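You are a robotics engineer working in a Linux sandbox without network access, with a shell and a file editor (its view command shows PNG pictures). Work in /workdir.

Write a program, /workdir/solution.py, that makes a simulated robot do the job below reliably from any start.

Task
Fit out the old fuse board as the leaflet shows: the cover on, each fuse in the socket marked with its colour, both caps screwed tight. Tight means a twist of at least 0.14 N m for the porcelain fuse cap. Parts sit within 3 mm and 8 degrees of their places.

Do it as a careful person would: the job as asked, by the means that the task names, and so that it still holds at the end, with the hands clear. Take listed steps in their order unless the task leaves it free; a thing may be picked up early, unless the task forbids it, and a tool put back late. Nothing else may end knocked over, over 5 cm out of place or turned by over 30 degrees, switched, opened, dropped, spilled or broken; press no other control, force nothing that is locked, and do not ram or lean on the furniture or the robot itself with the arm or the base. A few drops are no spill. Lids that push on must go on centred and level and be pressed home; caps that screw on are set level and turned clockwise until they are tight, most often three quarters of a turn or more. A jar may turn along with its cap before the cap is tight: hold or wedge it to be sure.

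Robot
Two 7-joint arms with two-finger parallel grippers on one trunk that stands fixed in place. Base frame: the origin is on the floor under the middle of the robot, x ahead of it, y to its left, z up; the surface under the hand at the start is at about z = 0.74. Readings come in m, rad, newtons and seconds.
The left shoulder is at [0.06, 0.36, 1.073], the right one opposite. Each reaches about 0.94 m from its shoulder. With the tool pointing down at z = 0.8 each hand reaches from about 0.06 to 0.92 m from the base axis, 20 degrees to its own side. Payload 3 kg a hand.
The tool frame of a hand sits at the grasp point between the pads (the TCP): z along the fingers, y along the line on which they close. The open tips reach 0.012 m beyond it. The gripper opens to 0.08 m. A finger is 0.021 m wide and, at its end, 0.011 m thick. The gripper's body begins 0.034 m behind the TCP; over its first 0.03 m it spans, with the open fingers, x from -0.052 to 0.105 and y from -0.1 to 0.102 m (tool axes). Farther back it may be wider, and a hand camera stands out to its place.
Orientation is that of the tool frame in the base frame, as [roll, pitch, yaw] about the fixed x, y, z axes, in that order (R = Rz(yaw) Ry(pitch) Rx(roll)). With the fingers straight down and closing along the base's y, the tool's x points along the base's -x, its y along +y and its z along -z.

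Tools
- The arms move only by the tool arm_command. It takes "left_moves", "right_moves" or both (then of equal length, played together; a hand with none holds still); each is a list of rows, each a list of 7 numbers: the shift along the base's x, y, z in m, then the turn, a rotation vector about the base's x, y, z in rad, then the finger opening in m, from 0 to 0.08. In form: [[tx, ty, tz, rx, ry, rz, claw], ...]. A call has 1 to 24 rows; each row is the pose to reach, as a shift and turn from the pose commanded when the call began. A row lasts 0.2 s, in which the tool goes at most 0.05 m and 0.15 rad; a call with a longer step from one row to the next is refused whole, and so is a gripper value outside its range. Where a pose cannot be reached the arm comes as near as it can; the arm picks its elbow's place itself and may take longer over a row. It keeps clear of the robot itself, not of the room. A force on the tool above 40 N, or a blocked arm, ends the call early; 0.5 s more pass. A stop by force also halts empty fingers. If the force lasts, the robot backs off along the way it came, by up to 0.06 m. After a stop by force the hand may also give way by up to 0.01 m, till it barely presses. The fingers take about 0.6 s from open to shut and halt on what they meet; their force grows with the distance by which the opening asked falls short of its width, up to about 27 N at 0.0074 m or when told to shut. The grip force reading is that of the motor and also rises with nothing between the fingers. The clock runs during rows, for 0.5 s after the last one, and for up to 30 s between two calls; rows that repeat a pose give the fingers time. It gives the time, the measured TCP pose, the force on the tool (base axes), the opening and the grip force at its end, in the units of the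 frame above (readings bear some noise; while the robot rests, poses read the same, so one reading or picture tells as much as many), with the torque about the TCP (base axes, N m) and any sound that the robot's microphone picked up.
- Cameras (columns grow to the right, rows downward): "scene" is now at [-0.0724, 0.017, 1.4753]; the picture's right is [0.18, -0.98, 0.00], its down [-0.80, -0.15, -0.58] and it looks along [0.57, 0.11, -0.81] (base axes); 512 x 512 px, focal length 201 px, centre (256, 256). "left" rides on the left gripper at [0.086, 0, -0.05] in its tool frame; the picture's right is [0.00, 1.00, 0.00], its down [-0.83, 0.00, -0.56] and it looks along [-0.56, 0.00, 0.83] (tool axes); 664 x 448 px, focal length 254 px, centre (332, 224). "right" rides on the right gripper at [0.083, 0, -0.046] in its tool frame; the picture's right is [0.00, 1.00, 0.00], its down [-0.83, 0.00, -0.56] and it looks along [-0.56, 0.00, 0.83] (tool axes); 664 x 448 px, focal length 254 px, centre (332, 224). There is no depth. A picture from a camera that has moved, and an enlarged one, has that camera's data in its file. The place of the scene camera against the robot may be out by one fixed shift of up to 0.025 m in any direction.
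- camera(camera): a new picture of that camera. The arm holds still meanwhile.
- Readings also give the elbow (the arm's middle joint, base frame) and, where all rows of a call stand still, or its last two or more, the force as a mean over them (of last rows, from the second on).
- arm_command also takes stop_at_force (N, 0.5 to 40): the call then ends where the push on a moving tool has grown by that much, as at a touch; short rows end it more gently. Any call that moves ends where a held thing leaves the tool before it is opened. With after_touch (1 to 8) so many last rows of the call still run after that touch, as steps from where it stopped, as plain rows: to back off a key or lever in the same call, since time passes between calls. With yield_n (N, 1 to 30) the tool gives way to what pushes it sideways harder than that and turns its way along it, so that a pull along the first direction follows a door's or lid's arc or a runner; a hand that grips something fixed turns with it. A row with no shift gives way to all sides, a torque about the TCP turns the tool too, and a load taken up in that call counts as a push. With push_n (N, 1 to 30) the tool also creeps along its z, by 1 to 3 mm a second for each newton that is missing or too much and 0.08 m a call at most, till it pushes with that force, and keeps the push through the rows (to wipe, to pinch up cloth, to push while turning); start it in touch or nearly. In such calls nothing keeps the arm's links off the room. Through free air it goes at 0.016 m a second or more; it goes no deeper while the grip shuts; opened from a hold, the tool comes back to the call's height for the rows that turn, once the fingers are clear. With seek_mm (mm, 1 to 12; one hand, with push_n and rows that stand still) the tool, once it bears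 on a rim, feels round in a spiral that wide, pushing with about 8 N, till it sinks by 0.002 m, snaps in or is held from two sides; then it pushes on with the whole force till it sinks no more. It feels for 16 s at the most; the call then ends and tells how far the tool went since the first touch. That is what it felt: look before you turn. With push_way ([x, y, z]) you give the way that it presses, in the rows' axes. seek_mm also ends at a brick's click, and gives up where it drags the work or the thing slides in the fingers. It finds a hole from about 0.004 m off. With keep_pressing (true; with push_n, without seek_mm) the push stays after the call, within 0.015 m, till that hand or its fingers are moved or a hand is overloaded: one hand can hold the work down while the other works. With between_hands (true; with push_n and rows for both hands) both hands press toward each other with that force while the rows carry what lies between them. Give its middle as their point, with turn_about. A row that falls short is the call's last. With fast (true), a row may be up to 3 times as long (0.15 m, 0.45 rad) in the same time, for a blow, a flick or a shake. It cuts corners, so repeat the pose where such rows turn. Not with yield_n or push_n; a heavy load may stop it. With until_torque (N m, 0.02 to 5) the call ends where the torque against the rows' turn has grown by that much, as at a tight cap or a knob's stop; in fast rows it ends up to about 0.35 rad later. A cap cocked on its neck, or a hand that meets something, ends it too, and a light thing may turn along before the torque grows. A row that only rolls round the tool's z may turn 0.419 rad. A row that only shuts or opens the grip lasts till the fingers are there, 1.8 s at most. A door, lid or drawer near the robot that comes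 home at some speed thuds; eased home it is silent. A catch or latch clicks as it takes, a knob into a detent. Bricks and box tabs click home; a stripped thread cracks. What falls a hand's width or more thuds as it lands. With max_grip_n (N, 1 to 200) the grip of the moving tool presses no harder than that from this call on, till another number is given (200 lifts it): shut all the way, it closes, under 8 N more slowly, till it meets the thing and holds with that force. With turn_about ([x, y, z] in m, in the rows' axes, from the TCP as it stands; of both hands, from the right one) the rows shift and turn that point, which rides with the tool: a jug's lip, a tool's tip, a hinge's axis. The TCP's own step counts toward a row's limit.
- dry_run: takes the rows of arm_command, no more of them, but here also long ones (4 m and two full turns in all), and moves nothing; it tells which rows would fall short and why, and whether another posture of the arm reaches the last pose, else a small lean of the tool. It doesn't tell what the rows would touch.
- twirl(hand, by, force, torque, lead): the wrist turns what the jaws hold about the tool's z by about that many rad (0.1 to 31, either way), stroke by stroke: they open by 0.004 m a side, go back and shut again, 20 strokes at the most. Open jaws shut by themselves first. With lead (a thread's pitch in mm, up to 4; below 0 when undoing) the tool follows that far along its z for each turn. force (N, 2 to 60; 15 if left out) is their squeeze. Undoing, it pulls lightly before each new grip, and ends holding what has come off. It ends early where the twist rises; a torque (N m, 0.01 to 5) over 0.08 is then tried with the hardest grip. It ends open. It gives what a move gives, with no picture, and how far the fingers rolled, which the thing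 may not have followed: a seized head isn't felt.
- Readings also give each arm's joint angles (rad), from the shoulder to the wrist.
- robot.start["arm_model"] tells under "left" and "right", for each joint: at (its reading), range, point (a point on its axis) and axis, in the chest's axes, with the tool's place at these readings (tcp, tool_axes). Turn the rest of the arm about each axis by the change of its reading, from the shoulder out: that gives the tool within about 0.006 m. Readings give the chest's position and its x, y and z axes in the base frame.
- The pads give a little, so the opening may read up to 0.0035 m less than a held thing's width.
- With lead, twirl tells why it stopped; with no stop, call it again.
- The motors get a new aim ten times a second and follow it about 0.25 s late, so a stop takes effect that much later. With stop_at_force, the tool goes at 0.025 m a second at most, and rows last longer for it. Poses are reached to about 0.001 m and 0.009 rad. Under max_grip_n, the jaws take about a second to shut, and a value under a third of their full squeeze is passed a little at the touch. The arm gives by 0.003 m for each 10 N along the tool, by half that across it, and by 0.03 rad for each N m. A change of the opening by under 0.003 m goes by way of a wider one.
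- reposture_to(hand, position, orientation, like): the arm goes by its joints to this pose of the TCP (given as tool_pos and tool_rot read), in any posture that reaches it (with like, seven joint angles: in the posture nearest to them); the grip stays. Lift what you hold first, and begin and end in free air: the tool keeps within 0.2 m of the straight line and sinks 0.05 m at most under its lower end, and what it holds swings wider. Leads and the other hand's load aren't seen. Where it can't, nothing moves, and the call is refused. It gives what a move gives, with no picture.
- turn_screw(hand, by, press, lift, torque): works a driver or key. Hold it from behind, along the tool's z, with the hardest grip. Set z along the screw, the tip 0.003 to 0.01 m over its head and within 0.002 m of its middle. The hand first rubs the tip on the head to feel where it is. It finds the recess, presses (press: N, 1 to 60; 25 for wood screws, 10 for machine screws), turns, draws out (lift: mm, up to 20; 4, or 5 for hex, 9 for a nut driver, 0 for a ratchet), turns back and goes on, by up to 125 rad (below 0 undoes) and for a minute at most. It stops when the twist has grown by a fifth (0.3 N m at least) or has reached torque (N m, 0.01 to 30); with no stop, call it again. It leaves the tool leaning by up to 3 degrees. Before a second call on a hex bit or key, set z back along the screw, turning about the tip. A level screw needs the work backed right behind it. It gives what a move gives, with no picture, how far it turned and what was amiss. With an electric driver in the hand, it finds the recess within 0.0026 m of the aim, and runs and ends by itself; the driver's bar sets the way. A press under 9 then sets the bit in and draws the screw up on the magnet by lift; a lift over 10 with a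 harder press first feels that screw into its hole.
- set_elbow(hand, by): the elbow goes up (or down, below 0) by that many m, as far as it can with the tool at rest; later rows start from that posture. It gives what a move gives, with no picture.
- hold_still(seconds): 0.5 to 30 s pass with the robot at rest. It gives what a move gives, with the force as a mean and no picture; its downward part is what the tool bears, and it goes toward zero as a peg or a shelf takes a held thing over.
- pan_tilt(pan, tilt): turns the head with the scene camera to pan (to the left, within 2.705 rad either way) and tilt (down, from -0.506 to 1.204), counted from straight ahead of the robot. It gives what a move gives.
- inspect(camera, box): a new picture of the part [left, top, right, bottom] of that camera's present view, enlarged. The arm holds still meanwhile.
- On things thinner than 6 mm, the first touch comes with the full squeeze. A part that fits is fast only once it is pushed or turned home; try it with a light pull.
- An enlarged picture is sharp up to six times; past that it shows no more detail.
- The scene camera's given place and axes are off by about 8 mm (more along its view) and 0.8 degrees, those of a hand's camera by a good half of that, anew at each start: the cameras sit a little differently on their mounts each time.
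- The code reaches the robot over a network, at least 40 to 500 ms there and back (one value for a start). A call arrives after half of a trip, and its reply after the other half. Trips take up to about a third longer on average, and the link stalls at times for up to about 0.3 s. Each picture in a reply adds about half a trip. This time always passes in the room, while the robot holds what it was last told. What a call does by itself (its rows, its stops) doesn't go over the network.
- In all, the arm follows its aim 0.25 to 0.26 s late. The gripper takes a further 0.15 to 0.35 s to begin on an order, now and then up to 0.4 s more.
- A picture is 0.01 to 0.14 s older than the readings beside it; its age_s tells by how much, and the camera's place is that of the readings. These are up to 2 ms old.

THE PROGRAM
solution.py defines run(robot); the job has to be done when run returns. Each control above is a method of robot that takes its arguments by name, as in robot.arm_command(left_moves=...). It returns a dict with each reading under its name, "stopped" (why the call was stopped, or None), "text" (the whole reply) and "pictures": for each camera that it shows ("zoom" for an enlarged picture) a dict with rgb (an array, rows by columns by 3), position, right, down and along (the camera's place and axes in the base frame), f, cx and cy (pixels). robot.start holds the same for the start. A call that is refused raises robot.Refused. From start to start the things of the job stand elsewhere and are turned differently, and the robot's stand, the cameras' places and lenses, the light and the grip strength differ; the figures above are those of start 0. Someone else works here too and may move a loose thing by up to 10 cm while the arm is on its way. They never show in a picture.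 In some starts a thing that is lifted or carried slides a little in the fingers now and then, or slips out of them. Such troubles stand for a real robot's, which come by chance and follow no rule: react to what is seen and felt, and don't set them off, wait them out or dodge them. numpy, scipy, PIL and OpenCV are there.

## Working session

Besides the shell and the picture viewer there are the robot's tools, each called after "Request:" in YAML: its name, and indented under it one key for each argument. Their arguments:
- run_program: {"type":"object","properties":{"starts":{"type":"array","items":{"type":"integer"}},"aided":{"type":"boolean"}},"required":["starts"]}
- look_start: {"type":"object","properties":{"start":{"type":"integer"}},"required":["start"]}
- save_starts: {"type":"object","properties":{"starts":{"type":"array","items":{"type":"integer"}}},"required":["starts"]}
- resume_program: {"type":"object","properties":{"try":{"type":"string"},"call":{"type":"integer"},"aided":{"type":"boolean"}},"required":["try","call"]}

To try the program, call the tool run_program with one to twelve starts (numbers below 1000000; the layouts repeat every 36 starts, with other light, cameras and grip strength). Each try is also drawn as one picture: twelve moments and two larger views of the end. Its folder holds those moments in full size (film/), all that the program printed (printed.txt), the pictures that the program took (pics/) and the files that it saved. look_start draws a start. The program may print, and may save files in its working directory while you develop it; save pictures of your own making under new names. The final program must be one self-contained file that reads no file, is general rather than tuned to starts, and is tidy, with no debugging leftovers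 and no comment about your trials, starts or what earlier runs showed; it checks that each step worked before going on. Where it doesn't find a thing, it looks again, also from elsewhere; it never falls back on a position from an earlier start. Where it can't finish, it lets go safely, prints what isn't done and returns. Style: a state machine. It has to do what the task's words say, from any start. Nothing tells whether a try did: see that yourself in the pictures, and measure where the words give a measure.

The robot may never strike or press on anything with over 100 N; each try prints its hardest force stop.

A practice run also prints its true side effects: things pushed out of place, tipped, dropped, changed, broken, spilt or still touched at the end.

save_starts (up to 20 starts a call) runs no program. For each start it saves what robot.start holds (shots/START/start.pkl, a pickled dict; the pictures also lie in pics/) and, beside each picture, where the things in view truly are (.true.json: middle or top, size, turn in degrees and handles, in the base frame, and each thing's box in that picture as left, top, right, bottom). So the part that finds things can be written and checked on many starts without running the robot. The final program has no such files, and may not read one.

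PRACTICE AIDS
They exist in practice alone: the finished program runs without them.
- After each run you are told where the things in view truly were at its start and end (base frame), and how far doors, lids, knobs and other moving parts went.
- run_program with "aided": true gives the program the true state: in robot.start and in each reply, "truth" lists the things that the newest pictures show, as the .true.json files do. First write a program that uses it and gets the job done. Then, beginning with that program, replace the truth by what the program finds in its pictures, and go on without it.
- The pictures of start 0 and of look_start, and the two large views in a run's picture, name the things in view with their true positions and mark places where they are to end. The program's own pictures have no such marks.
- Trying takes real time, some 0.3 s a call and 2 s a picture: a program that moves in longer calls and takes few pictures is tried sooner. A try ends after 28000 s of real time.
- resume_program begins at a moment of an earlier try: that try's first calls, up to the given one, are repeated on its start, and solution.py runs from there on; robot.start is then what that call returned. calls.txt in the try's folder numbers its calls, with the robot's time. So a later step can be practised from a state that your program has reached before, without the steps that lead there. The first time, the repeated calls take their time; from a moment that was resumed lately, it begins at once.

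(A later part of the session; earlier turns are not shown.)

```bash
cd /workdir && cat src/c_detect.py src/d_scene.py
```

```text
# For each kind: its telling material, the height and the radius of that patch, and the turns to try.
CUES = {
    "board": ("slate", 0.02, 0.09, np.arange(0, 360, 10)),
    "cover": ("brown", 0.025, 0.055, np.arange(0, 180, 10)),
    "stand": ("blue", 0.04, 0.016, np.arange(0, 180, 10)),
    "green fuse": ("green", 0.034, 0.014, [0]),
    "red fuse": ("red", 0.034, 0.014, [0]),
    "cap": ("porcelain", 0.026, 0.017, [0]),
}
CELL = 0.003
GRID = np.stack(np.meshgrid(np.arange(0.1, 1.15, CELL), np.arange(-0.9, 0.65, CELL), [0.0]), -1)[:, :, 0]
DISC = np.array([spot for spot in product(np.linspace(-1, 1, 29), repeat=2) if np.hypot(*spot) <= 1])
CUBE = np.array(list(product(np.linspace(-1, 1, 9), repeat=3)))
SQUARE = CUBE[CUBE[:, 2] == 0]
ON_TABLE = np.array([0.01, 0.01, 0.004, 0, 0, 0.2])


def patches(views, kind, heights, board=None):
    """Where at these heights most pictures show the kind's material unexpectedly, the clearest place first."""
    material, _, radius, _ = CUES[kind]
    narrow, wide = ((int(factor * radius / CELL) | 1,) * 2 for factor in (1.7, 5))
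    grounds = [view.explained(board) for view in views]
    images = [np.dstack([np.maximum(view.map(material) - ground, 0), ground]) for view, ground in zip(views, grounds)]
    layers = []
    for height in heights:
        plans = [sample(image, view.project(GRID + height * UP)) for view, image in zip(views, images)]
        plan, ground = cv2.split(np.sort(plans, axis=0)[len(views) // 2])
        patch = cv2.blur(cv2.blur(plan, narrow), narrow) - 0.7 * cv2.blur(plan, wide)
        layers.append((patch, patch * cv2.blur(ground, wide) ** 2))
    patch, strength = np.max(layers, axis=0)
    places = GRID + np.take(heights, np.argmax(layers, axis=0)[0])[..., None] * UP
    peaks = (patch == cv2.dilate(patch, np.ones(narrow))) & (strength > 0.005)
    return places[peaks][np.argsort(-strength[peaks])]


def by_colour(views, kind, poses, lattice, board=None):
    """A thing in each of these poses, shifted within the lattice to suit the pictures' colours; the best first."""
    nudges = lattice * (0.01 + 0.3 * CUES[kind][2])
    first = Thing(kind, poses[0])
    globe = first.middle + np.linalg.norm(first.points - first.middle, axis=1).max() * unit(CUBE)
    matches = 0
    for view in views:
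        middle, ground = view.project(first.middle), view.explained(board)
        probes = middle + np.linalg.norm(view.project(globe) - middle, axis=1).max() * DISC
        drawn = []
        for pose in poses:
            outlines = view.outlines(Thing(kind, pose))
            names = np.array([""] + [entry[0] for entry in outlines] + [""])
            drawn.append(names.take(look_up(view.draw(outlines), probes[None])[0], mode="clip"))
        shifted = probes[:, None] + view.project(first.middle + nudges) - middle
        matches = matches + 0.4 * sample(ground, shifted).sum(0)  # a part stands free
        for name in {material for material, _ in SHAPES[kind]}:
            gain = view.map(name) * (2 if name in ("red", "green") else 1) - ground
            matches = matches + np.float32(np.array(drawn) == name) @ sample(gain, shifted)
    return [Thing(kind, frame(nudges[matches[k].argmax()]) @ poses[k]) for k in np.argsort(-matches.max(1))]


def share_in_view(view, thing):
    return float(view.shows(thing.points[None]).mean())


def bare_share(view, thing, shrink):
    """How much of the thing's shrunken outline the picture shows as bare table."""
    points = thing.middle + shrink * (thing.points - thing.middle)
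    return float(sample(view.map("table"), view.project(points[None])).mean())


def detect(view, kind):
    """The things of one kind that a picture shows upright on the table, the surest first."""
    _, height, radius, turns = CUES[kind]
    slack = ON_TABLE * (1, 1, 1, 1, 1, len(turns) > 1)
    found = []
    for place in patches([view], kind, [TABLE + height])[:3 if len(turns) > 1 else 6]:
        thing = by_colour([view], kind, [frame(place - height * UP, np.radians(turn) * UP) for turn in turns], SQUARE)[0]
        if share_in_view(view, thing) > 0.6:
            fit(thing, [view], slack, 0.005 + 0.1 * radius)
            sight = thing.at - view.pose[:3, 3]
            thing.pose = frame(sight * (TABLE - thing.at[2]) / sight[2]) @ thing.pose
            found.append(thing)
    return sorted(found, key=lambda thing: -thing.score)


def survey_maps(views):
    """Two maps of the table, 1 where it is bare, -1 where not, 0 where unseen: by the pictures' mean, and by any."""
    points = GRID + TABLE * UP
    bare = np.array([sample(view.map("table"), view.project(points)) for view in views])
    seen = np.array([view.shows(points) for view in views])
    return (2 * bare - seen).sum(0) / np.maximum(seen.sum(0), 1), 2 * bare.max(0) - seen.max(0)


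def cells(points):
    return (points[..., :2] - GRID[0, 0, :2]) / CELL


def find_leaflets(views, plans, in_front):
    """The leaflets that face a point, found by the notch of their width that they leave in the bare table."""
    step = 0.005
    span = np.arange(-140, 141) * step
    patch = np.stack(np.meshgrid(span + 0.55, span, [0.0]), -1)[:, :, 0]
    depth, side = np.meshgrid(np.arange(-12, 13) * step, np.abs(np.arange(-50, 51)) * step)
    edge = np.float32(-np.sign(depth) * (np.abs(depth) < 0.027) * (side < 0.208))
    ends = np.float32((depth > 0) * (side > 0.213) * (side < 0.242))
    found = []
    for angle in np.radians(np.arange(-90, 91, 2)):
        points = apply(spin(angle), patch)
        edge_fit, ends_fit = (cv2.filter2D(sample(plan, cells(points)), -1, kernel / np.abs(kernel).sum())
                              for plan, kernel in zip(plans, (edge, ends)))
        score = (edge_fit + 0.3 * ends_fit) * (edge_fit > 0.55) * (ends_fit > 0.2)
        score *= patch[..., 0] > apply(spin(-angle), in_front)[0] + 0.05
        peaks = (score == cv2.dilate(score, np.ones((41, 41)))) & (score > 0.75)
        found += [Thing("leaflet", frame(foot + TABLE * UP, angle * UP) @ frame((0.0965, 0, 0)), value)
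                  for foot, value in zip(points[peaks], score[peaks])]
    return apart([leaflet for leaflet in found if all(bare_share(view, leaflet, 0.9) < 0.2 for view in views)], 0.4)


def apart(things, gap):
    """The things without those that lie near a surer one."""
    kept = []
    for thing in sorted(things, key=lambda thing: -thing.score):
        if all(distance(thing.middle[:2], other.middle[:2]) > gap for other in kept):
            kept.append(thing)
    return kept


# ---------------------------------------------------------------- what stands on the table

GLIMPSED, FAINT, SURE = 0.25, 0.4, 0.6  # match scores: enough at close range, worth a closer look, beyond doubt
FLAT = np.array([0.01, 0.01, 0, 0, 0, 0.1])
RESTING = np.array([0.01, 0.01, 0.002, 0, 0, 0.2])
LEANING = np.array([0.01, 0.01, 0.01, 0.3, 0.3, 0.3])
LOOSE_KINDS = "cover", "green fuse", "red fuse", "cap", "stand"


class Scene:
    """The board with what is fitted to it, the leaflets, and the loose things."""

    def __init__(self, board):
        self.board = board
        self.labels = "green", "red"
        self.fitted = {}
        self.leaflets, self.loose = [], []
        self.bare = np.zeros(GRID.shape[:2], np.float32)

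    def survey(self, views):
        """Take stock from whole pictures of the board's surroundings."""
        spots = apply(self.board.pose, np.array([[(x + shift, LABEL_Y, SLAB_TOP) for x in SOCKET_X]
                                                 for shift in (-18, 18)]) * MM)
        greenness = sum(sample(view.map("green") - view.map("red"), view.project(spots)).sum(0) for view in views)
        self.labels = ("green", "red") if greenness[0] > greenness[1] else ("red", "green")
        self.reshape_board()
        plans = survey_maps(views)
        self.bare = plans[0]
        self.leaflets = find_leaflets(views, plans, self.board.at)
        for view in views:
            self.note(view)

    def note(self, view):
        """Bring the things that stand upright on the table up to date with a whole picture."""
        self.loose = [thing for thing in self.loose if bare_share(view, thing, 0.5) < 0.75]
        for thing in chain(*(detect(view, kind) for kind in LOOSE_KINDS)):
            if thing.score > SURE and not self.behind_fixtures(view, thing):
                self.loose = [old for old in self.loose if old.kind != thing.kind or distance(old.at, thing.at) > 0.02]
            if thing.score > FAINT and not self.behind_fixtures(view, thing):
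                self.loose.append(thing)
        self.loose = apart(self.loose, 0.027)

    def behind_fixtures(self, view, thing):
        return any(view.covers(fixture, thing.at) for fixture in [self.board, *self.leaflets])

    def settle(self, part):
        """Enter a part that was seen well, in place of all that was taken to be there."""
        outline = cKDTree(np.vstack([part.points, part.middle])[:, :2])
        self.loose = [thing for thing in self.loose if outline.query(thing.middle[:2])[0] > 0.009] + [part]

    def suspects(self, views, kind):
        """Places on the table or on the board where the pictures hint at a part of this kind."""
        for view, leaflet in product(views, self.leaflets):
            view.hide(leaflet.points)
        return patches(views, kind, TABLE + np.arange(0.012, 0.1, 0.01), self.board)

    def identify(self, views, kind, place, likely):
        """The part near this place, in whichever pose fits all pictures best; the likely ones are tried as well."""
        middle = Thing(kind, UPRIGHT).middle
        turns = Rotation.random(1500 if kind == "cover" else 300, random_state=0).as_rotvec()
        guesses = by_colour(views, kind, [frame(place, turn) @ frame(-middle) for turn in turns], CUBE, self.board)[:6]
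        guesses += [Thing(kind, guess.pose @ frame(middle, (np.pi, 0, 0)) @ frame(-middle)) for guess in guesses]
        guesses += likely
        for guess, within in product(guesses, (0.01, 0.004)):
            fit(guess, views, LEANING, within, behind=self.board)
        return max(guesses, key=lambda thing: thing.support * (1.3 if thing in likely else 1))

    def follow_board(self, *views):
        """Fit the board anew, wherever in the pictures it now is; tells whether it was found."""
        nearby = (frame((x, y, 0)) @ self.board.pose for x, y in product((0, -0.014, 0.014), repeat=2))
        for poses in (lambda: nearby, lambda: [board.pose for board in detect(views[-1], "board")]):
            for pose in poses():
                board = fit(Thing("board", pose, shape=self.board.shape), views, FLAT, 0.008)
                if board.score > SURE:
                    self.board = board
                    return True
        return False

    def place_on_board(self, label, height):
        """The pose over the socket with this label, or between both sockets for None."""
        x = SOCKET_X[self.labels.index(label)] if label else 0
        return self.board.pose @ frame((x * MM, SOCKET_Y * MM, height))

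    def reshape_board(self):
        """Let the board's shape include the parts on it."""
        self.board.shape = board_shape(self.labels, covered=None in self.fitted)
        for label in set(self.fitted) - {None}:
            kind = self.fitted[label]
            seat = inverse(self.board.pose) @ self.place_on_board(label, PARTS[kind].seat)
            pieces = [(material, apply(seat, points)) for material, points in SHAPES[kind]]
            self.board.shape += [(material, np.maximum(points, (-1, -1, RIM_TOP * MM)))
                                 for material, points in pieces if points[:, 2].max() > RIM_TOP * MM]

    def obstacles(self, but=None):
        return np.vstack([thing.points for thing in [self.board, *self.leaflets, *self.loose] if thing is not but])

    def free_spots(self, radius, but=None):
        """Places on the table with nothing within this radius, the nearest to the board first."""
        size = int(2 * (radius + 0.01) / CELL) | 1
        spots = GRID[::10, ::10][cv2.blur(self.bare, (size, size))[::10, ::10] > 0.85] + TABLE * UP
        spots = spots[cKDTree(self.obstacles(but)[:, :2]).query(spots[:, :2])[0] > radius + 0.02]
        return sorted(spots, key=lambda spot: distance(spot, self.board.at))
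```

```bash
cd /workdir && cat src/e_arm.py src/f_plan.py
```

```text
# ---------------------------------------------------------------- moving

ROW_SHIFT, ROW_TURN, MAX_ROWS = 0.045, 0.14, 24
TOUCH, STEP = 4, 0.004  # the force that counts as a touch, and the length of a careful step
OVER_ALL = 1.05  # a height of the TCP at which the hand clears the leaflets
MOST_WINDING = 1.0
# The hand as boxes (low and high corner, tool axes, y >= 0); the fingers' y counts from the pad's face.
FINGER_BOXES = np.array([[(-11, 0, -9), (11, 12, 12)], [(-11, 2, -34), (11, 25, -9)]]) * MM
BODY_BOXES = np.array([[(-31, 0, -105), (31, 103, -34)], [(-53, 0, -90), (0, 22, -38)],
                       [(0, 0, -80), (106, 22, -34)], [(-52, 0, -270), (52, 52, -105)]]) * MM


def step_between(start, end):
    return np.r_[end[:3, 3] - start[:3, 3], rotvec(end @ inverse(start))]


def lowest(pose, boxes):
    """The height of these boxes' lowest corner over the TCP."""
    up = np.array([pose[2, 0], -abs(pose[2, 1]), pose[2, 2]])
    return (boxes.mean(1) @ up - np.ptp(boxes, axis=1) / 2 @ np.abs(up)).min()


def least_gap(pose, boxes, points):
    """The least distance of these points from the boxes of a hand in this pose."""
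    local = apply(inverse(pose), points)
    local[:, 1] = np.abs(local[:, 1])
    outside = np.maximum(np.abs(local[:, None] - boxes.mean(1)) - np.ptp(boxes, axis=1) / 2, 0)
    return np.sqrt((outside ** 2).sum(-1).min(initial=1))


class Arm:
    """One arm with its hand and camera. readings, the robot's latest, is shared with the other arm."""

    def __init__(self, robot, side, readings):
        self.robot, self.side, self.readings = robot, side, readings
        model = robot.start["arm_model"][side]
        self.shoulder = np.add(readings["chest position"], np.array(model["point"][0]) @ readings["chest axes"])
        self.mirror = np.sign(np.dot(model["axis"][6], model["tool_axes"][2]))  # the arms are mirror images
        low, high = model["range"][6]
        self.mid_roll, self.half_roll = -self.mirror * (low + high) / 2, (high - low) / 2
        self.resting = pointing_down(self.shoulder + (0.17, 0.19 * np.sign(self.shoulder[1]), 0.03), 0.0)
        self.opening = 0.08
        self.mount = np.zeros(6)
        self.calibrated = False
        self.spoilt = []  # tool poses that came to nothing
        self.first_view = View(robot.start["pictures"][side], self.pose, self.gap, self.mount)
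        self.camera = inverse(self.pose) @ self.first_view.given

    @property
    def pose(self):
        turn = Rotation.from_euler("xyz", self.readings[f"{self.side}_tool_rot"])
        return frame(self.readings[f"{self.side}_tool_pos"], turn.as_rotvec())

    @property
    def gap(self):
        return self.readings[f"{self.side}_opening"]

    @property
    def twist(self):
        return self.readings[f"{self.side}_ft_torque"][2]

    @property
    def height(self):
        return self.pose[2, 3]

    @property
    def roll(self):
        return self.split(self.pose)[6]

    @property
    def joints(self):
        return self.readings[f"{self.side}_joint angles"]

    # -- what the arm can reach, and what it would touch

    def bearing(self, point):
        return np.arctan2(point[1] - self.shoulder[1], point[0] - self.shoulder[0])

    def split(self, pose):
        """A tool pose as bearing and distance from the shoulder, height, lean, and roll from mid range."""
        at, lean = pose[:3, 3], swing(-UP, pose[:3, 2])
        ahead = -(frame(turn=-lean) @ pose)[:3, 0]
        roll = wrap(np.arctan2(ahead[1], ahead[0]) - self.bearing(at) - self.mid_roll)
        return np.r_[self.bearing(at), distance(at[:2], self.shoulder[:2]), at[2], lean, roll]

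    def join(self, values):
        bearing, out, height, *lean, roll = values
        at = *(self.shoulder[:2] + out * np.array([np.cos(bearing), np.sin(bearing)])), height
        return frame(at, lean) @ pointing_down((0, 0, 0), bearing + self.mid_roll + roll)

    def wrist(self, pose):
        along = pose[:3, 2]
        flange = pose[:3, 3] - 0.207 * along
        out = flange - self.shoulder
        return flange - 0.088 * unit(out - (out @ along) * along)

    def overreach(self, pose):
        """By how much the pose is too far from the shoulder, and too near (scaled down, for wider margins)."""
        wrist = self.wrist(pose) - self.shoulder
        length = np.linalg.norm(wrist)
        return length - 0.711, 0.4 * max(0.185 - length, 0.13 - np.linalg.norm(wrist[:2]))

    def within_reach(self, pose):
        """The pose, moved level to or from the shoulder as far as the arm asks."""
        outward = unit((pose[:3, 3] - self.shoulder) * (1, 1, 0))
        for _ in range(60):
            far, near = self.overreach(pose)
            if max(far, near) < -0.02:
                break
            pose = frame(0.01 * np.sign(near - far) * outward) @ pose
        return pose

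    def clearance(self, pose, points, opening=None, load=None):
        """The least distance of hand and forearm from these points, and of the hand's body from the table.

        The fingers count if their opening is given, and so does a load (its points in the tool's axes)."""
        boxes = BODY_BOXES if opening is None else np.vstack([BODY_BOXES, FINGER_BOXES + (0, opening / 2, 0)])
        if load is not None:
            boxes = np.vstack([boxes, [(load.min(0), load.max(0))]])
        if pose[2, 3] + lowest(pose, boxes) < TABLE + 0.002:
            return -1.0
        points = points[((points - pose[:3, 3]) ** 2).sum(1) < 0.16]
        wrist, along = self.wrist(pose), pose[:3, 2]
        sagging = pose[:3, 3] - 0.207 * along - 0.09 * (UP - along[2] * along)  # a leaning hand's wrist may hang below
        forearm = np.vstack([wrist + np.outer((0, 0.1, 0.2), unit(self.shoulder - wrist)), sagging])
        return min(least_gap(pose, boxes, points), pose[2, 3] + lowest(pose, BODY_BOXES) - TABLE + 0.001,
                   np.sqrt(((points[:, None] - forearm) ** 2).sum(-1).min(initial=1)) - 0.085,
                   sagging[2] - TABLE - 0.075)

    def path(self, poses, step):
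        """Close poses from the first of these through the others, round the shoulder and within the wrist's range."""
        found = []
        for start, end in zip(map(self.split, poses), map(self.split, poses[1:])):
            length = np.linalg.norm((end - start) * (max(start[1], end[1]), 1, 1, 0.25, 0.25, 0.25, 0.25))
            found += map(self.join, np.linspace(start, end, int(length / step) + 2)[1:])
        return found

    def viewpoint(self, target, roll=0.0):
        """A tool pose over all things from which the camera faces the target, or as nearly as the arm can."""
        poses = []
        for tilt in (-0.2, 0.0, 0.2, 0.4):
            pose = pointing_down((0, 0, OVER_ALL), self.bearing(target) + roll, tilt)
            camera = pose @ self.camera
            seen = camera[:3, 3] + camera[:3, 2] * (target[2] - camera[2, 3]) / camera[2, 2]
            poses.append(frame(target - seen) @ pose)
        return self.within_reach(min(poses, key=lambda pose: max(*self.overreach(pose), -0.03)))

    # -- commands

    def call(self, control, **arguments):
        reply = getattr(self.robot, control)(**arguments)
        self.readings.update(reply)
        return reply

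    def rows(self, rows, **options):
        """Play rows of shift and turn; tells whether the call was stopped."""
        moves = [[*map(float, row), float(self.opening)] for row in rows]
        return bool(self.call("arm_command", **{f"{self.side}_moves": moves}, **options)["stopped"])

    def go(self, *poses, pace=1.0, **options):
        """Move through these poses; tells whether the move was stopped or fell short."""
        ahead = self.path([self.pose, *poses], 0.005)
        while ahead:
            start, rows = self.pose, [np.zeros(6)]
            steps = [step_between(start, pose) for pose in ahead]
            for done, step in enumerate(steps, 1):
                following = (steps[done] if done < len(steps) else np.inf) - rows[-1]
                if np.linalg.norm(following[:3]) > ROW_SHIFT * pace or np.linalg.norm(following[3:]) > ROW_TURN:
                    rows.append(step)
                    if len(rows) > MAX_ROWS or np.linalg.norm(step[3:]) > 2.9:
                        break
            if self.rows(rows[1:], **options) or self.way_to(ahead[done - 1]) is None:
                return True
            ahead = ahead[done:]
        return False

    def way_to(self, pose):
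        """The shift and turn to a pose that the tool should be at or near; None if it is not."""
        step = step_between(self.pose, pose)
        return step if np.linalg.norm(step[:3]) < 0.015 and np.linalg.norm(step[3:]) < 0.12 else None

    def creep(self, pose, share=1.0, down=0.0):
        """Go slowly this share of the way to a near pose, and down; tells whether something was touched."""
        step = self.way_to(pose)
        if step is None:
            raise Setback("the arm fell short of its pose")
        step = share * step - (0, 0, down, 0, 0, 0)
        count = int(np.linalg.norm(step[:3]) / 0.0015) + 1
        return self.rows(np.linspace(0 * step, step, count + 1)[1:], stop_at_force=TOUCH)

    def sink(self, pose, height):
        """Come down on a pose from this height over it; tells whether something was touched.

        Poses scatter, so misses count by half."""
        heights, step = np.linspace(height, 0, int(height / (2 * STEP)) + 1, endpoint=False, retstep=True)
        return (self.go(raised(pose, height), stop_at_force=TOUCH)
                or any(self.creep(raised(pose, left), 0.5, -step) for left in heights))

    def screw(self, angle, step, lead=0.0, **options):
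        """Turn clockwise (back, below 0) in rows of this step, sinking by lead per turn; tells whether stopped."""
        angles = np.linspace(0, angle, int(np.ceil(abs(angle) / step)) + 1)[1:]
        return self.rows([(0, 0, -lead * a / (2 * np.pi), 0, 0, -a) for a in angles], **options)

    def unwind(self):
        """Moves that go round in circles wind the first joint up against the third; undo that, high over all."""
        if abs(self.mirror * self.joints[0] - self.bearing(self.wrist(self.pose))) > MOST_WINDING:
            self.go(self.within_reach(raised(self.pose, OVER_ALL + 0.07 - self.height)))
            first, last = self.mirror * self.bearing(self.wrist(self.pose)), -self.mirror * (self.roll + self.mid_roll)
            with suppress(self.robot.Refused):
                self.call("reposture_to", hand=self.side, position=self.readings[f"{self.side}_tool_pos"],
                          orientation=self.readings[f"{self.side}_tool_rot"],
                          like=[float(angle) for angle in (first, 0, 0, self.joints[3], 0, 1, last)])

    def grip(self, opening):
        self.opening = opening
        self.rows([np.zeros(6)])

    def look(self, zoom_on=None):
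        """A new picture: the whole view, or enlarged so that it just holds these points."""
        if zoom_on is None:
            picture = self.robot.camera(camera=self.side)["pictures"][self.side]
        else:
            whole = self.first_view
            pixels = whole.project(apply(whole.tool @ inverse(self.pose), zoom_on))
            size = np.array(whole.rgb.shape[1::-1])
            half = size / 2 * np.clip((np.ptp(pixels, axis=0) / size).max() * 1.2, 0.25, 1)
            middle = np.clip((pixels.min(0) + pixels.max(0)) / 2, half, size - half)
            box = [int(value) for value in (*(middle - half), *(middle + half))]
            picture = self.robot.inspect(camera=self.side, box=box)["pictures"]["zoom"]
        return View(picture, self.pose, self.gap, self.mount)


# ---------------------------------------------------------------- the parts and how to hold them

@dataclass(frozen=True)
class Part:
    width: float  # between the pads
    tips: float  # height of the finger tips over its foot, to carry it
    tips_home: float  # the same, to press or screw it home
    seat: float  # height of its foot over the table when it is home
    entry: float  # height of its foot over the seat where it first comes near the board's parts
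    spins: int  # how many turns about its axis are tried; each leaves it looking the same
    lean: float  # if it leans more than this in its place, it is taken out again
    likeness: float = SURE  # the least match score, seen from close by


FUSE = Part(0.0215, 0.024, 0.035, 0.029, 0.034, 24, 0.35)
PARTS = {"cover": Part(0.054, 0.007, 0.014, 0.021, 0.042, 2, 0.1, FAINT), "green fuse": FUSE, "red fuse": FUSE,
         "cap": Part(0.034, 0.007, 0.013, 0.0525, 0.027, 24, 0.13)}
THREAD_DEPTH, THREAD_PITCH, TIGHT_TWIST = 0.0085, 0.0036, 0.19
MID_STROKE, STROKE = 1.15, 2.5  # the wrist screws in the part of its range that keeps the camera off the trunk
TILTS = 0, 0.2, -0.2, 0.3, -0.3, 0.4, -0.4, 0.5, -0.5, 0.6, 0.75
LEAST_DIP = 0.3  # of the fingers' direction
HOVER, SPARE_OPENING, ROOMY, LONGEST_SLIDE = 0.06, 0.014, 0.025, 0.025


@dataclass(eq=False)
class Grip:
    hold: np.ndarray  # the tool's pose in the part's axes
    width: float
    cost: float
    fits: bool = True  # False: the fingers would be where the board is

    @property
    def opening(self):
        return self.width + SPARE_OPENING


@dataclass(eq=False)
class Plan:
    cost: float
    arm: Arm
    grip: Grip
    pick: np.ndarray
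    spot: np.ndarray = None  # where the part is to be put down on the way; None if it goes straight to the board
    setbacks: int = 0  # since the part was gripped


def holding_at(tips, tilt=0.0, offset=0.0, yaw=0.0):
    """A hold that has the lowest corner of the fingers at this height, and the TCP this far along x."""
    hold = pointing_down((offset, 0, 0), yaw, tilt)
    return raised(hold, tips - lowest(hold, FINGER_BOXES))


def cover_grips():
    """Across its width, upright or overturned; by a corner of its side; and through its holes."""
    _, _, on_side, on_top = stances("cover")
    part, found = PARTS["cover"], []
    for tilt, offset in product(TILTS, (0, 0.025, -0.025, 0.045, -0.045)):
        hold = holding_at(part.tips + 0.015 * abs(tilt), tilt, offset)  # a tilted palm must stay over its long top
        cost = 1.5 * abs(tilt) + 10 * abs(offset)
        found += [Grip(hold, part.width, cost), Grip(inverse(on_top) @ hold, part.width, cost + 2, False)]
    found += [Grip(holding_at(part.tips_home + 0.004, tilt), part.width, 1.5) for tilt in (0, 0.3, -0.3)]
    for tilt, yaw in product((0.75, 0.5, -0.5), (0, np.pi)):
        hold = inverse(on_side) @ spin(yaw) @ holding_at(0.03, tilt, np.sign(tilt) * 0.054)
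        found.append(Grip(hold, 0.036, 2, False))
    for tilt, (offset, width, cost) in product(TILTS, ((0, 0.0225, 1), (0.056, 0.011, 1.4), (-0.056, 0.011, 1.4))):
        found.append(Grip(holding_at(0.019, tilt, offset, np.pi / 2), width, cost + abs(tilt), False))
    return found + [Grip(spin(np.pi / 2) @ holding_at(0.023, 0.8, 0.005), 0.0225, 2, False)]


def round_grips(kind):
    """From above: upright; standing on its head; and lying on its side, near its head or else by both ends."""
    _, lying, _, on_head = stances(kind)
    part, found = PARTS[kind], []
    for tilt, higher in product(TILTS, (0, 1)):  # higher up, it may be taken out of a corner
        tips = part.tips_home + 0.002 if higher else part.tips
        found += [Grip(holding_at(tips, tilt), part.width, higher + 1.5 * abs(tilt)),
                  Grip(inverse(on_head) @ holding_at(tips - 0.003, tilt), part.width, higher + 2, False)]
        for yaw in (0, np.pi):
            hold = inverse(lying) @ holding_at(0.004 + 0.0025 * higher, tilt, lying[0, 3] + part.tips + 0.014, yaw)
            fits = workable(raised(hold, TABLE + part.seat))
            found.append(Grip(hold, part.width, higher + 2 + abs(tilt) / 2, fits))
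    for yaw, aside, tips in product((-np.pi / 2, np.pi / 2), (0, -0.005, 0.005), (0.004, 0.007)):
        hold = inverse(lying) @ frame((0, aside, 0)) @ holding_at(tips, yaw=yaw)
        found.append(Grip(hold, on_head[2, 3], 2.5 + 100 * (abs(aside) + tips), False))
    return found


def grips(kind):
    """The ways to hold a part that keep the palm off it, the plainest first."""
    found = cover_grips() if kind == "cover" else round_grips(kind)
    points = Thing(kind, UPRIGHT).points
    return sorted((grip for grip in found if least_gap(grip.hold, BODY_BOXES, points) > 0.001), key=lambda grip: grip.cost)


def workable(pose):
    """Do the fingers point down and close about level, with the hand over the table?"""
    return (pose[2, 2] < -LEAST_DIP and abs(pose[2, 1]) < 0.5
            and pose[2, 3] + lowest(pose, np.vstack([BODY_BOXES, FINGER_BOXES])) > TABLE + 0.002)


def tool_poses(kind, where, hold):
    """The workable tool poses that hold a part resting there."""
    angles = np.linspace(0, 2 * np.pi, PARTS[kind].spins, endpoint=False)
    if kind != "cover":  # count from the turn at which the fingers close level
        angles += np.arctan2(where[2, 1], where[2, 0])
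    return [pose for pose in (where @ spin(angle) @ hold for angle in angles) if workable(pose)]


def best_pose(arm, poses, obstacles, opening=None):
    """The cost of the best of these tool poses, and that pose; None if the arm can take none of them."""
    best, roll_now = (np.inf, None), arm.roll
    for pose in poses:
        roll = arm.split(pose)[6]
        strain = max(*arm.overreach(pose), *arm.overreach(raised(pose, 0.04)))
        inward = pose[:2, 2] @ unit(arm.shoulder - pose[:3, 3])[:2]
        cost = 0.06 * abs(roll) + 0.03 * abs(roll - roll_now) + 25 * max(0, strain + 0.015)
        cost += 3 * max(0, 0.22 - distance((pose @ arm.camera)[:2, 3], arm.shoulder[:2]))
        cost += 2 * abs(pose[2, 1]) + 2 * max(0, inward - 0.4) + 3 * max(0, pose[2, 2] + 0.6)
        cost += sum(max(0, 1 - distance(pose[:3] * (1, 1, 1, 20), other[:3] * (1, 1, 1, 20))) for other in arm.spoilt)
        if cost < best[0] and strain < 0 and abs(roll) < arm.half_roll - 0.3:
            gap = min(arm.clearance(backed(pose, back), obstacles, opening) for back in (0, HOVER / 2, HOVER))
            cost += max(0, 1 - gap / ROOMY)
            if gap > 0.003 and cost < best[0]:
                best = cost, pose
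    return best
```

```bash
cd /workdir && sed -n 1,330p src/g_job.py
```

```text
# ---------------------------------------------------------------- the job

STEPS = ("cover", None), ("green fuse", "green"), ("red fuse", "red"), ("cap", "green"), ("cap", "red")
LOOKOUTS = np.array([(x, y, TABLE) for x, y in
                     ((0.6, -0.2), (0.5, 0.15), (0.8, 0.0), (0.8, -0.35), (0.45, -0.55), (0.35, -0.2))])
SIDES = -1.1, 0.0, 1.1  # rolls of the hand that show a thing from three sides
LEAST_SUPPORT = 35
PATIENCE = 12  # setbacks in one step
IN_HAND = np.array([0.003, 0.001, 0.004, 0.01, 0.06, 0.01])
IN_PLACE = np.array([0.002, 0.002, 0.005, 0.12, 0.12, 0])


class Job:
    """A state machine: each state is a method that returns the next. A Setback leads to recover."""

    def __init__(self, robot):
        self.robot = robot
        readings = dict(robot.start)
        self.arms = [Arm(robot, side, readings) for side in ("right", "left")]
        self.first_views = [arm.first_view for arm in self.arms]
        self.scene = None
        self.steps = list(STEPS)
        self.grips = grips(self.kind)
        self.target = None  # the step's part as it was last seen at rest
        self.plan = None
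        self.in_hand = None  # the pose of the held part in the tool's axes
        self.last_place = None  # where to begin a search
        self.proud = 0.0  # how far over its seat the part was last seen
        self.presses = 0  # how often it was worked home since it was put in
        self.tight = False
        self.setbacks = 0
        self.given_up = False

    def run(self):
        state = self.find_board
        while state:
            try:
                state = state()
            except (Setback, self.robot.Refused) as trouble:
                print(f"Setback in {state.__name__}: {trouble}")
                self.setbacks += 1
                state = None if state == self.finish else self.finish if self.given_up else self.recover
            if self.setbacks > PATIENCE and not self.given_up:
                state = self.give_up

    # -- states

    def find_board(self):
        self.rise(self.arms[0])
        self.rest(self.arms[1])
        for view in chain(self.first_views, map(self.look_at, LOOKOUTS)):
            boards = detect(view, "board")
            if boards and boards[0].score > SURE:
                self.scene = Scene(boards[0])
                return self.survey
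        raise Setback("the board is nowhere to be seen")

    def survey(self):
        """Look at the board from three sides and from close by: take stock, and fit the camera's mount."""
        arm, scene = self.arm, self.scene
        views, self.first_views, sights = self.first_views, [], []
        for roll in SIDES:
            views.append(self.look_at(scene.board.at + 0.03 * UP, roll))
            sights.append(arm.look(scene.board.points))
        self.fit_mount(sights, 0.015)
        scene.survey(views)
        for roll in (1.7, 0.6):
            pose = arm.within_reach(pointing_down(scene.board.at + 0.14 * UP, arm.bearing(scene.board.at) + roll))
            if arm.clearance(pose, scene.obstacles(), arm.opening) > 0.01:
                self.travel(pose)
                sights.append(arm.look())
        self.fit_mount(sights, 0.006)
        arm.calibrated = True
        return self.prepare if self.target else self.choose

    def choose(self):
        """Take the surest of the known things that could be the step's part."""
        parts = [thing for thing in self.scene.loose if thing.kind == self.kind and thing.score > SURE]
        self.target = max(parts, key=lambda thing: thing.score, default=None)
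        self.last_place = self.scene.board.at
        return self.prepare if self.target else self.search

    def search(self):
        """Look round the table for the step's part, however it rests, and examine all that might be it."""
        scene, examined = self.scene, []
        for spot in [self.last_place, scene.board.at, *LOOKOUTS]:
            views = [self.look_at(spot, roll) for roll in SIDES]
            scene.follow_board(*views)
            for view in views:
                scene.note(view)
            seat = Thing(self.kind, self.seat_pose).middle
            places = [*scene.suspects(views, self.kind)[:3], seat]
            ranks = [distance(place, self.last_place) + 0.06 * rank for rank, place in enumerate(places)]
            for place in np.array(places)[np.argsort(ranks)]:
                if all(distance(place, other) > 0.02 for other in examined):
                    examined.append(place)
                    self.target = self.examine(place)
                    if self.target:
                        return self.check if self.sits_level(self.target) else self.prepare
        self.setbacks += PATIENCE // 2
        raise Setback(f"the {self.kind} is nowhere to be seen")

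    def prepare(self):
        """Settle which arm takes the part, how, and whether it must be put down on the way."""
        scene, part = self.scene, self.target
        scene.settle(part)
        picks = self.picks()
        self.plan = self.cheapest([plan for plan in picks if plan.grip.fits]) or self.detour(picks)
        if not self.plan:
            known, scene.loose = scene.loose, [thing for thing in scene.loose if thing.score > SURE or thing is part]
            return self.prepare if scene.loose != known else self.drag
        self.change_to(self.plan.arm)
        return self.approach if self.arm.calibrated else self.survey

    def drag(self):
        """Where the fingers cannot get round the part, draw it into the open with their shut tips."""
        arm, pose, shift = next(self.drags(), (None, None, None))
        if not arm:
            self.setbacks += PATIENCE // 4
            raise Setback(f"there is no way to take the {self.kind} where it is")
        self.change_to(arm)
        if not arm.calibrated:
            return self.survey
        arm.unwind()
        arm.opening = 0
        self.travel(raised(pose, HOVER))
        if arm.sink(raised(pose, -2 * STEP), 4 * STEP):
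            arm.rows(np.linspace(np.zeros(6), (*shift, 0, 0, 0), 16), push_n=TOUCH, push_way=[0, 0, -1])
        arm.go(raised(arm.pose, HOVER), pace=0.3)
        self.last_place = self.target.middle + shift
        self.setbacks += 1
        return self.search

    def approach(self):
        """Go over the part and see whether all is still as planned."""
        arm, plan, scene, known = self.arm, self.plan, self.scene, self.target
        arm.unwind()
        arm.opening = plan.grip.opening
        self.travel(backed(plan.pick, HOVER))
        view = arm.look()
        scene.loose.remove(known)
        scene.follow_board(view)
        scene.note(view)
        guesses = [thing for thing in [known, *scene.loose]
                   if thing.kind == self.kind and distance(thing.at, known.at) < 0.6 * known.radius]
        part = max((self.refit(guess, view) for guess in guesses), key=lambda thing: thing.score)
        if part.score < FAINT:
            raise Setback(f"the {self.kind} is not where it was seen")
        self.target = part
        scene.settle(part)
        pick = best_pose(arm, tool_poses(self.kind, part.pose, plan.grip.hold), scene.obstacles(part), arm.opening)[1]
        if pick is None:
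            self.setbacks += 1
            arm.spoilt.append(plan.pick)
            return self.prepare
        plan.pick = pick
        return self.grasp

    def grasp(self):
        """Go down round the part, look once more, shut the fingers and lift."""
        arm, plan = self.arm, self.plan
        hold = inverse(self.target.pose) @ plan.pick
        self.reach_down(plan.pick)
        part = self.refit(self.target, arm.look(self.target.points))
        if part.score < GLIMPSED or distance((part.pose @ hold)[:3, 3], plan.pick[:3, 3]) > 0.005:
            raise Setback(f"the {self.kind} is not between the fingers")
        arm.creep(part.pose @ hold)
        self.in_hand = inverse(hold)
        self.in_hand[::2, 3] = (inverse(arm.pose) @ part.pose)[::2, 3]
        self.scene.loose.remove(self.target)
        arm.grip(0)
        self.check_hold()
        self.presses = 0
        arm.go(raised(arm.pose, 0.01), arm.within_reach(raised(arm.pose, HOVER)))
        return self.carry

    def carry(self):
        """Bring the part over its place, and measure both it and the board there."""
        arm, scene = self.arm, self.scene
        self.check_hold()
        above = LONGEST_SLIDE + STEP + (self.part.entry if self.plan.spot is None else 0)
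        goal = self.goal
        self.travel(raised(self.tool_for(goal), above))
        if self.plan.spot is not None:
            return self.put_down
        if not scene.follow_board(self.look_past_part()) and not self.plan.setbacks:
            raise Setback("the board is not seen where it was")
        if distance(self.goal[:3, 3], goal[:3, 3]) > 0.01:
            return self.carry
        self.measure_hold()
        return self.insert

    def set_aside(self):
        """Find a free spot for the held part: in a good stance if the hold allows it, else as it hangs."""
        plan = replace(self.plan, grip=replace(self.plan.grip, hold=inverse(self.in_hand)))
        height = max(0.02, Thing(self.kind, self.in_hand).points[:, 2].max())
        hanging = [(0, pointing_down(spot + height * UP, self.arm.bearing(spot)) @ self.in_hand)
                   for spot in self.scene.free_spots(self.held.radius)[:40]]
        self.plan = self.detour([plan]) or self.cheapest([plan], hanging) or self.plan
        if self.plan.spot is None:
            raise Setback(f"there is no room to put the {self.kind} down")
        return self.carry

    def put_down(self):
        """Set the part on the table, to take it anew from there."""
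        down = self.tool_for(self.goal)
        self.measure_hold()
        with suppress(Setback):
            down = self.tool_for(self.goal)
        self.arm.sink(raised(down, -0.002), 3 * STEP)
        self.last_place = self.held.middle
        self.setbacks += 1
        self.let_go(self.plan.grip.opening)
        return self.finish if self.given_up else self.search

    def insert(self):
        """Lower the part into its place; where it catches, feel for the way in."""
        arm = self.arm
        home = self.tool_for(self.goal)
        deepest = home[2, 3] + (THREAD_DEPTH if self.kind == "cap" else 0)
        limit = deepest - 0.003
        if self.kind != "cover":  # the fingers stop short of the socket's rim
            limit = max(limit, TABLE + RIM_TOP * MM - lowest(home, FINGER_BOXES) + 0.002)
            deepest = max(deepest, limit)
        arm.sink(raised(home, limit - home[2, 3]), home[2, 3] + self.part.entry + 2 * STEP - limit)
        self.check_hold()
        if arm.height > deepest + 0.0025:
            self.feel_in()
        if arm.height > deepest + 0.005:
            arm.go(raised(arm.pose, 0.03))
            raise Setback(f"the {self.kind} did not go in")
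        self.let_go(self.plan.grip.opening)
        return self.check

    def check(self):
        """See from two sides how the part sits, and what it still needs."""
        if max(self.arm.overreach(self.over_seat(HOVER, 0.0))) > -0.005:
            self.change_to(self.board_arm)
        if not self.arm.calibrated:
            return self.survey
        views = []
        for roll in (0.4, 1.8):
            self.travel(self.arm.within_reach(self.over_seat(HOVER, self.arm.mirror * roll)))
            views.append(self.arm.look())
        if not self.scene.follow_board(*views):
            raise Setback("the board is not where it was")
        self.target = part = self.seen_in_place(views)
        if part.score < self.part.likeness:
            raise Setback(f"the {self.kind} is not in its place")
        self.proud = part.at[2] - self.seat_pose[2, 3]
        if self.sits_level(part) and self.proud < 0.002 and (self.tight or self.kind != "cap"):
            return self.next_step
        self.setbacks += 1
        if self.kind == "cap" and self.proud < THREAD_DEPTH + 0.002 and self.sits_level(part):
            return self.tighten
        return self.seat if self.sits_level(part) and self.presses < 3 else self.prepare

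    def seat(self):
        """Take hold again, higher up, and work the part home."""
        self.arm.opening = opening = self.part.width + SPARE_OPENING
        pose = self.over_seat(self.proud, self.arm.mirror * (0.25, 1.8)[self.setbacks % 2])
        if self.kind == "cover":
            pose = raised(self.tool_for(self.seat_pose, holding_at(self.part.tips_home)), self.proud)
        self.reach_down(pose)
        self.arm.creep(pose)
        self.arm.grip(0)
        self.feel_in()
        self.presses += 1
        self.let_go(opening)
        return self.check

    def tighten(self):
        """Screw the cap down stroke by stroke, slowly near its end, until its twist rises."""
        arm = self.arm
        arm.opening = opening = self.part.width + 0.01
        proud, first_roll = self.proud, arm.mirror * MID_STROKE + STROKE / 2
        self.reach_down(self.over_seat(proud, first_roll))
        while proud > -THREAD_PITCH:
            arm.creep(self.over_seat(max(proud, 0), first_roll))
            arm.grip(0)
            step = 0.3 if proud > THREAD_PITCH * STROKE / (2 * np.pi) + 0.001 else 0.125
            if arm.screw(STROKE, step, THREAD_PITCH * (proud > 0), until_torque=0.12) and self.twist_home():
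                self.tight = True
                break
            turned = first_roll - arm.roll
            proud -= THREAD_PITCH * max(turned, 1) / (2 * np.pi)
            arm.grip(opening)
            arm.screw(-turned, 0.4)
        self.let_go(opening)
        return self.check

    def next_step(self):
        kind, label = self.steps.pop(0)
        self.scene.fitted[label] = kind
        self.scene.reshape_board()
        self.plan, self.tight, self.setbacks = None, False, 0
        self.arm.spoilt.clear()
        if not self.steps:
            return self.finish
        self.grips = grips(self.kind)
        return self.choose

    def recover(self):
        """After a setback: get clear, and go on from what is seen of the place where it happened."""
        arm = self.arm
        self.last_place = arm.pose[:3, 3] * (1, 1, 0) + TABLE * UP
        if not self.holding:
            self.let_go(max(arm.opening, 0.04))
        if not self.scene:
            return self.find_board
        if self.holding:
            self.scene.follow_board(self.look_at(self.scene.board.at))
            self.plan.setbacks += 1
            return self.carry if self.plan.setbacks < 2 else self.set_aside
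        if self.plan:
            arm.spoilt.append(self.plan.pick)
        if not arm.calibrated:
            self.scene.follow_board(self.look_at(self.scene.board.at))
        return self.search if arm.calibrated else self.survey

    def give_up(self):
        self.given_up = True
        return self.set_aside if self.holding else self.finish

    def finish(self):
        """Get the hand clear, and tell how the job stands."""
        left = ", ".join(f"{kind} ({label} socket)" if label else kind for kind, label in self.steps)
```

```bash
cd /workdir && sed -n 330,800p src/g_job.py
```

```text
        left = ", ".join(f"{kind} ({label} socket)" if label else kind for kind, label in self.steps)
        print(f"Not done: {left}" if left else "The board is fitted out.")
        if self.holding:
            self.arm.go(raised(self.arm.pose, TABLE - self.held.points[:, 2].min()), stop_at_force=TOUCH)
        self.let_go(max(self.arm.opening, 0.04))
        self.rise(self.arm)
        return None

    # -- the step at hand

    @property
    def kind(self):
        return self.steps[0][0]

    @property
    def part(self):
        return PARTS[self.kind]

    @property
    def seat_pose(self):
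        return self.scene.place_on_board(self.steps[0][1], self.part.seat)

    @property
    def board_arm(self):
        return min(self.arms, key=lambda arm: distance(arm.shoulder, self.scene.board.at))

    @property
    def goal(self):
        return self.seat_pose if self.plan.spot is None else self.plan.spot

    @property
    def held(self):
        return Thing(self.kind, self.arm.pose @ self.in_hand, SURE)

    @property
    def holding(self):
        return self.in_hand is not None and abs(self.arm.gap - self.plan.grip.width + 0.001) < 0.004

    # -- planning

    def picks(self, shift=(0, 0, 0)):
        """The ways to take the part where it rests, or would after this shift, the cheapest first."""
        obstacles, found = self.scene.obstacles(self.target), []
        for grip in self.grips:
            poses = tool_poses(self.kind, frame(shift) @ self.target.pose, grip.hold)
            for arm in self.arms:
                cost, pick = best_pose(arm, poses, obstacles, grip.opening)
                if pick is not None:
                    found.append(Plan(cost + grip.cost + 0.5 * (arm is not self.arm), arm, grip, pick))
        return sorted(found, key=lambda plan: plan.cost)

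    def drags(self):
        """Ways to drag the part to where it can be taken: the arm, its pose on the part's top, and the shift."""
        part, obstacles = self.target, self.scene.obstacles(self.target)
        turns = np.arange(12) * np.pi / 6
        ways = [spin(turn)[:3, 0] for turn in turns]
        if self.kind != "cover" and abs(part.pose[2, 2]) < 0.8:  # along its axis, so that it does not roll
            ways = [unit(part.pose[:3, 2] * (sign, sign, 0)) for sign in (1, -1)]
        walls = cKDTree(obstacles[obstacles[:, 2] > part.points[:, 2].min() + 0.005, :2])
        shifts = [length * way for length, way in product((0.035, 0.06), ways)]
        for shift in shifts:
            room = [walls.query((part.points + share * shift)[:, :2])[0].min() for share in np.linspace(0, 1, 12)]
            if min(room) > min(room[0] - 0.001, 0.008) and self.picks(shift):
                top = frame((*(part.middle + 0.006 * unit(shift))[:2], part.points[:, 2].max()))
                for tilt, arm in product(TILTS, self.arms):
                    poses = [top @ holding_at(0, tilt, yaw=turn) for turn in turns]
                    pose = best_pose(arm, poses, np.vstack([obstacles, obstacles - shift]), 0)[1]
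                    if pose is not None:
                        yield arm, pose, shift

    def cheapest(self, picks, spots=((0, None),)):
        """The best way on from one of these picks: to the part's place, or to one of these (cost, spot) pairs."""
        obstacles, best, least = self.scene.obstacles(self.target), None, np.inf
        for plan, (toll, spot) in product(picks, spots):
            where, opening = (self.seat_pose, None) if spot is None else (spot, plan.grip.opening)
            cost = plan.cost + toll
            if cost < least:
                cost += best_pose(plan.arm, tool_poses(self.kind, where, plan.grip.hold), obstacles, opening)[0]
            if cost < least:
                best, least = replace(plan, cost=cost, spot=spot), cost
        return best

    def detour(self, picks):
        """A plan that puts the part down on the free table, as near to upright as one of these picks allows."""
        poses = stances(self.kind)
        for rank, stance in enumerate(poses):
            able = [plan for plan in picks if tool_poses(self.kind, raised(stance, TABLE), plan.grip.hold)]
            if able and (plan := self.cheapest(able, self.handy_spots(stance, poses[:max(rank, 1)]))):
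                return plan
        return None

    def handy_spots(self, stance, better):
        """Poses in this stance on the free table near the board, each with the cost of going on to a better one."""
        def dip(grip, poses, height):
            tools = chain(*(tool_poses(self.kind, raised(pose, height), grip.hold) for pose in poses))
            return max((-tool[2, 2] for tool in tools), default=0)

        part, board = self.target, self.scene.board
        grip = max(self.grips, key=lambda grip: min(
            dip(grip, [stance], TABLE), dip(grip, better, TABLE + self.part.seat * grip.fits)) - 0.1 * grip.cost)
        obstacles, found = self.scene.obstacles(part), []
        spots = self.scene.free_spots(Thing(self.kind, UPRIGHT).radius, part)[:160:4]
        headings = np.arange(1 if stance is UPRIGHT and self.kind != "cover" else 8) * np.pi / 4
        for spot, heading in product(spots, headings):
            pose = frame(spot, heading * UP) @ stance
            for arm in sorted(self.arms, key=lambda arm: arm is not self.board_arm):
                cost = best_pose(arm, tool_poses(self.kind, pose, grip.hold), obstacles, grip.opening)[0]
                if cost < np.inf:
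                    cost += distance(spot, board.at) + distance(spot, part.at) + 2 * (arm is not self.board_arm)
                    found.append((cost, pose))
                    break
        return sorted(found, key=lambda entry: entry[0])

    def tool_for(self, goal, hold=None):
        """The tool pose that has the part at this goal."""
        hold = inverse(self.in_hand) if hold is None else hold
        pose = best_pose(self.arm, tool_poses(self.kind, goal, hold), self.scene.obstacles())[1]
        if pose is None:
            raise Setback(f"the {self.kind} cannot be brought to its place as it is held")
        return pose

    def over_seat(self, height, roll):
        """The tool pose with this roll, upright and this high over where it would hold the seated part."""
        return self.arm.join(np.r_[self.arm.split(raised(self.seat_pose @ holding_at(self.part.tips_home), height))[:6], roll])

    # -- looking

    def aim_at(self, spot, roll):
        self.rise(self.arm)
        self.arm.unwind()
        if not self.holding:
            self.arm.opening = 0.08
        self.arm.go(self.arm.viewpoint(spot, roll))

    def look_at(self, spot, roll=0.0):
        self.aim_at(spot, roll)
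        return self.look_past_part()

    def look_past_part(self):
        view = self.arm.look()
        if self.holding:
            view.hide(self.held.points)
        return view

    def examine(self, place):
        """Look at a place from three sides, enlarged; gives the step's part if it is there."""
        around = place + (0.03 + Thing(self.kind, UPRIGHT).radius) * CUBE[np.abs(CUBE).sum(1) == 1]
        views = []
        for roll in SIDES[::-1] if self.arm.roll > self.arm.split(self.arm.viewpoint(place))[6] else SIDES:
            self.aim_at(place, roll)
            views.append(self.arm.look(around))
        part = self.scene.identify(views, self.kind, place, [self.seen_in_place(views)])
        return part if part.score > self.part.likeness and part.support > LEAST_SUPPORT else None

    def refit(self, part, view):
        turn_shows = self.kind == "cover" or abs(part.pose[2, 2]) < 0.8
        slack = RESTING * (1, 1, 1, 1, 1, turn_shows)
        return fit(Thing(self.kind, part.pose), [view], slack, 0.004, behind=self.scene.board)

    def fit_mount(self, sights, within):
        """Fit the board and the camera's mount to several pictures at once."""
        for share in (1, 0.4):
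            fit(self.scene.board, sights, FLAT, within * share, mount_slack=np.repeat((0.004, 0.006), 3))
        if self.scene.board.score < SURE:
            self.arm.mount[:] = 0
            raise Setback("the pictures of the board do not agree")

    def measure_hold(self):
        """Find the part in the fingers, where it may have slid down or swung round."""
        tool, held = self.arm.pose, self.held
        view = self.arm.look(np.vstack([held.points, held.points - LONGEST_SLIDE * UP]))
        for swings in ((0,), (0.2, -0.2), (0.45, -0.45, 0.7, -0.7)):
            tries = [fit(Thing(self.kind, raised(tool @ frame(turn=(0, angle, 0)) @ self.in_hand, -slide)),
                         [view], IN_HAND, 0.003, tool, self.scene.board)
                     for angle, slide in product(swings, np.linspace(0, LONGEST_SLIDE, 6))]
            best = max(tries, key=lambda thing: thing.score - 10 * distance(thing.at, held.at))
            if best.score > FAINT:
                self.in_hand = inverse(tool) @ best.pose
                return

    def seen_in_place(self, views):
        """The best match for the step's part in its place on the board."""
        return max((fit(Thing(self.kind, raised(self.seat_pose, proud)), views, IN_PLACE, 0.004, behind=self.scene.board)
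                    for proud in np.arange(5) * 0.004), key=lambda thing: thing.support)

    def sits_level(self, part):
        """Is the part upright over its seat, and no higher than where it enters?"""
        pose = inverse(self.seat_pose) @ part.pose
        off = Thing(self.kind, pose).middle[:2]
        return pose[2, 2] > np.cos(self.part.lean) and np.linalg.norm(off) < 0.008 and pose[2, 3] < 0.02

    # -- moving

    def rise(self, arm):
        if arm.height < OVER_ALL - 0.01:
            arm.go(arm.within_reach(raised(arm.pose, OVER_ALL - arm.height)))

    def rest(self, arm):
        self.rise(arm)
        arm.go(arm.resting)

    def change_to(self, arm):
        if arm is not self.arm:
            self.rest(self.arm)
            self.arm = arm

    def travel(self, goal):
        """Move to a pose by the lowest route that keeps clear of all things."""
        arm, obstacles = self.arm, self.scene.obstacles()
        start = arm.pose
        load = None if self.in_hand is None else Thing(self.kind, self.in_hand).points
        routes = [[goal]] + [[arm.within_reach(raised(pose, max(0, height - pose[2, 3]))) for pose in (start, goal)]
                             + [goal] for height in (0.89, 0.96, OVER_ALL)]

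        def risk(route):
            gaps = np.array([arm.clearance(pose, obstacles, max(arm.opening, arm.gap), load)
                             for pose in arm.path([start, *route], 0.015)])
            return (np.maximum(1 - gaps / ROOMY, 0) ** 3 + 0.005).sum()

        if arm.go(*min(routes, key=risk)):
            arm.spoilt.append(goal)
            raise Setback("the arm did not get to its pose")

    def reach_down(self, pose):
        """Bring the open fingers down along their length, to a last step from the pose."""
        self.travel(backed(pose, HOVER))
        if self.arm.go(backed(pose, STEP), stop_at_force=TOUCH):
            raise Setback("the fingers did not get down")

    def feel_in(self):
        self.arm.rows([np.zeros(6)] * 4, push_n=6, seek_mm=3, push_way=[0, 0, -1])

    def twist_home(self):
        """Turn on by small steps while measuring the twist; tells whether it got high enough."""
        twists = []
        for _ in range(12):
            self.arm.screw(0.04, 0.04)
            twists.append(self.arm.twist)
            self.arm.grip(0)
            twists.append(self.arm.twist)
            if np.mean(twists[-4:]) > TIGHT_TWIST and len(twists) >= 4:
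                return True
        return False

    def let_go(self, opening):
        """Open the fingers and draw them back."""
        self.in_hand = None
        self.arm.grip(opening)
        if self.arm.height < 0.87:
            self.arm.go(backed(self.arm.pose, HOVER), pace=0.5)

    def check_hold(self):
        if not self.holding:
            raise Setback(f"the {self.kind} is not in the fingers")


def run(robot):
    Job(robot).run()
```

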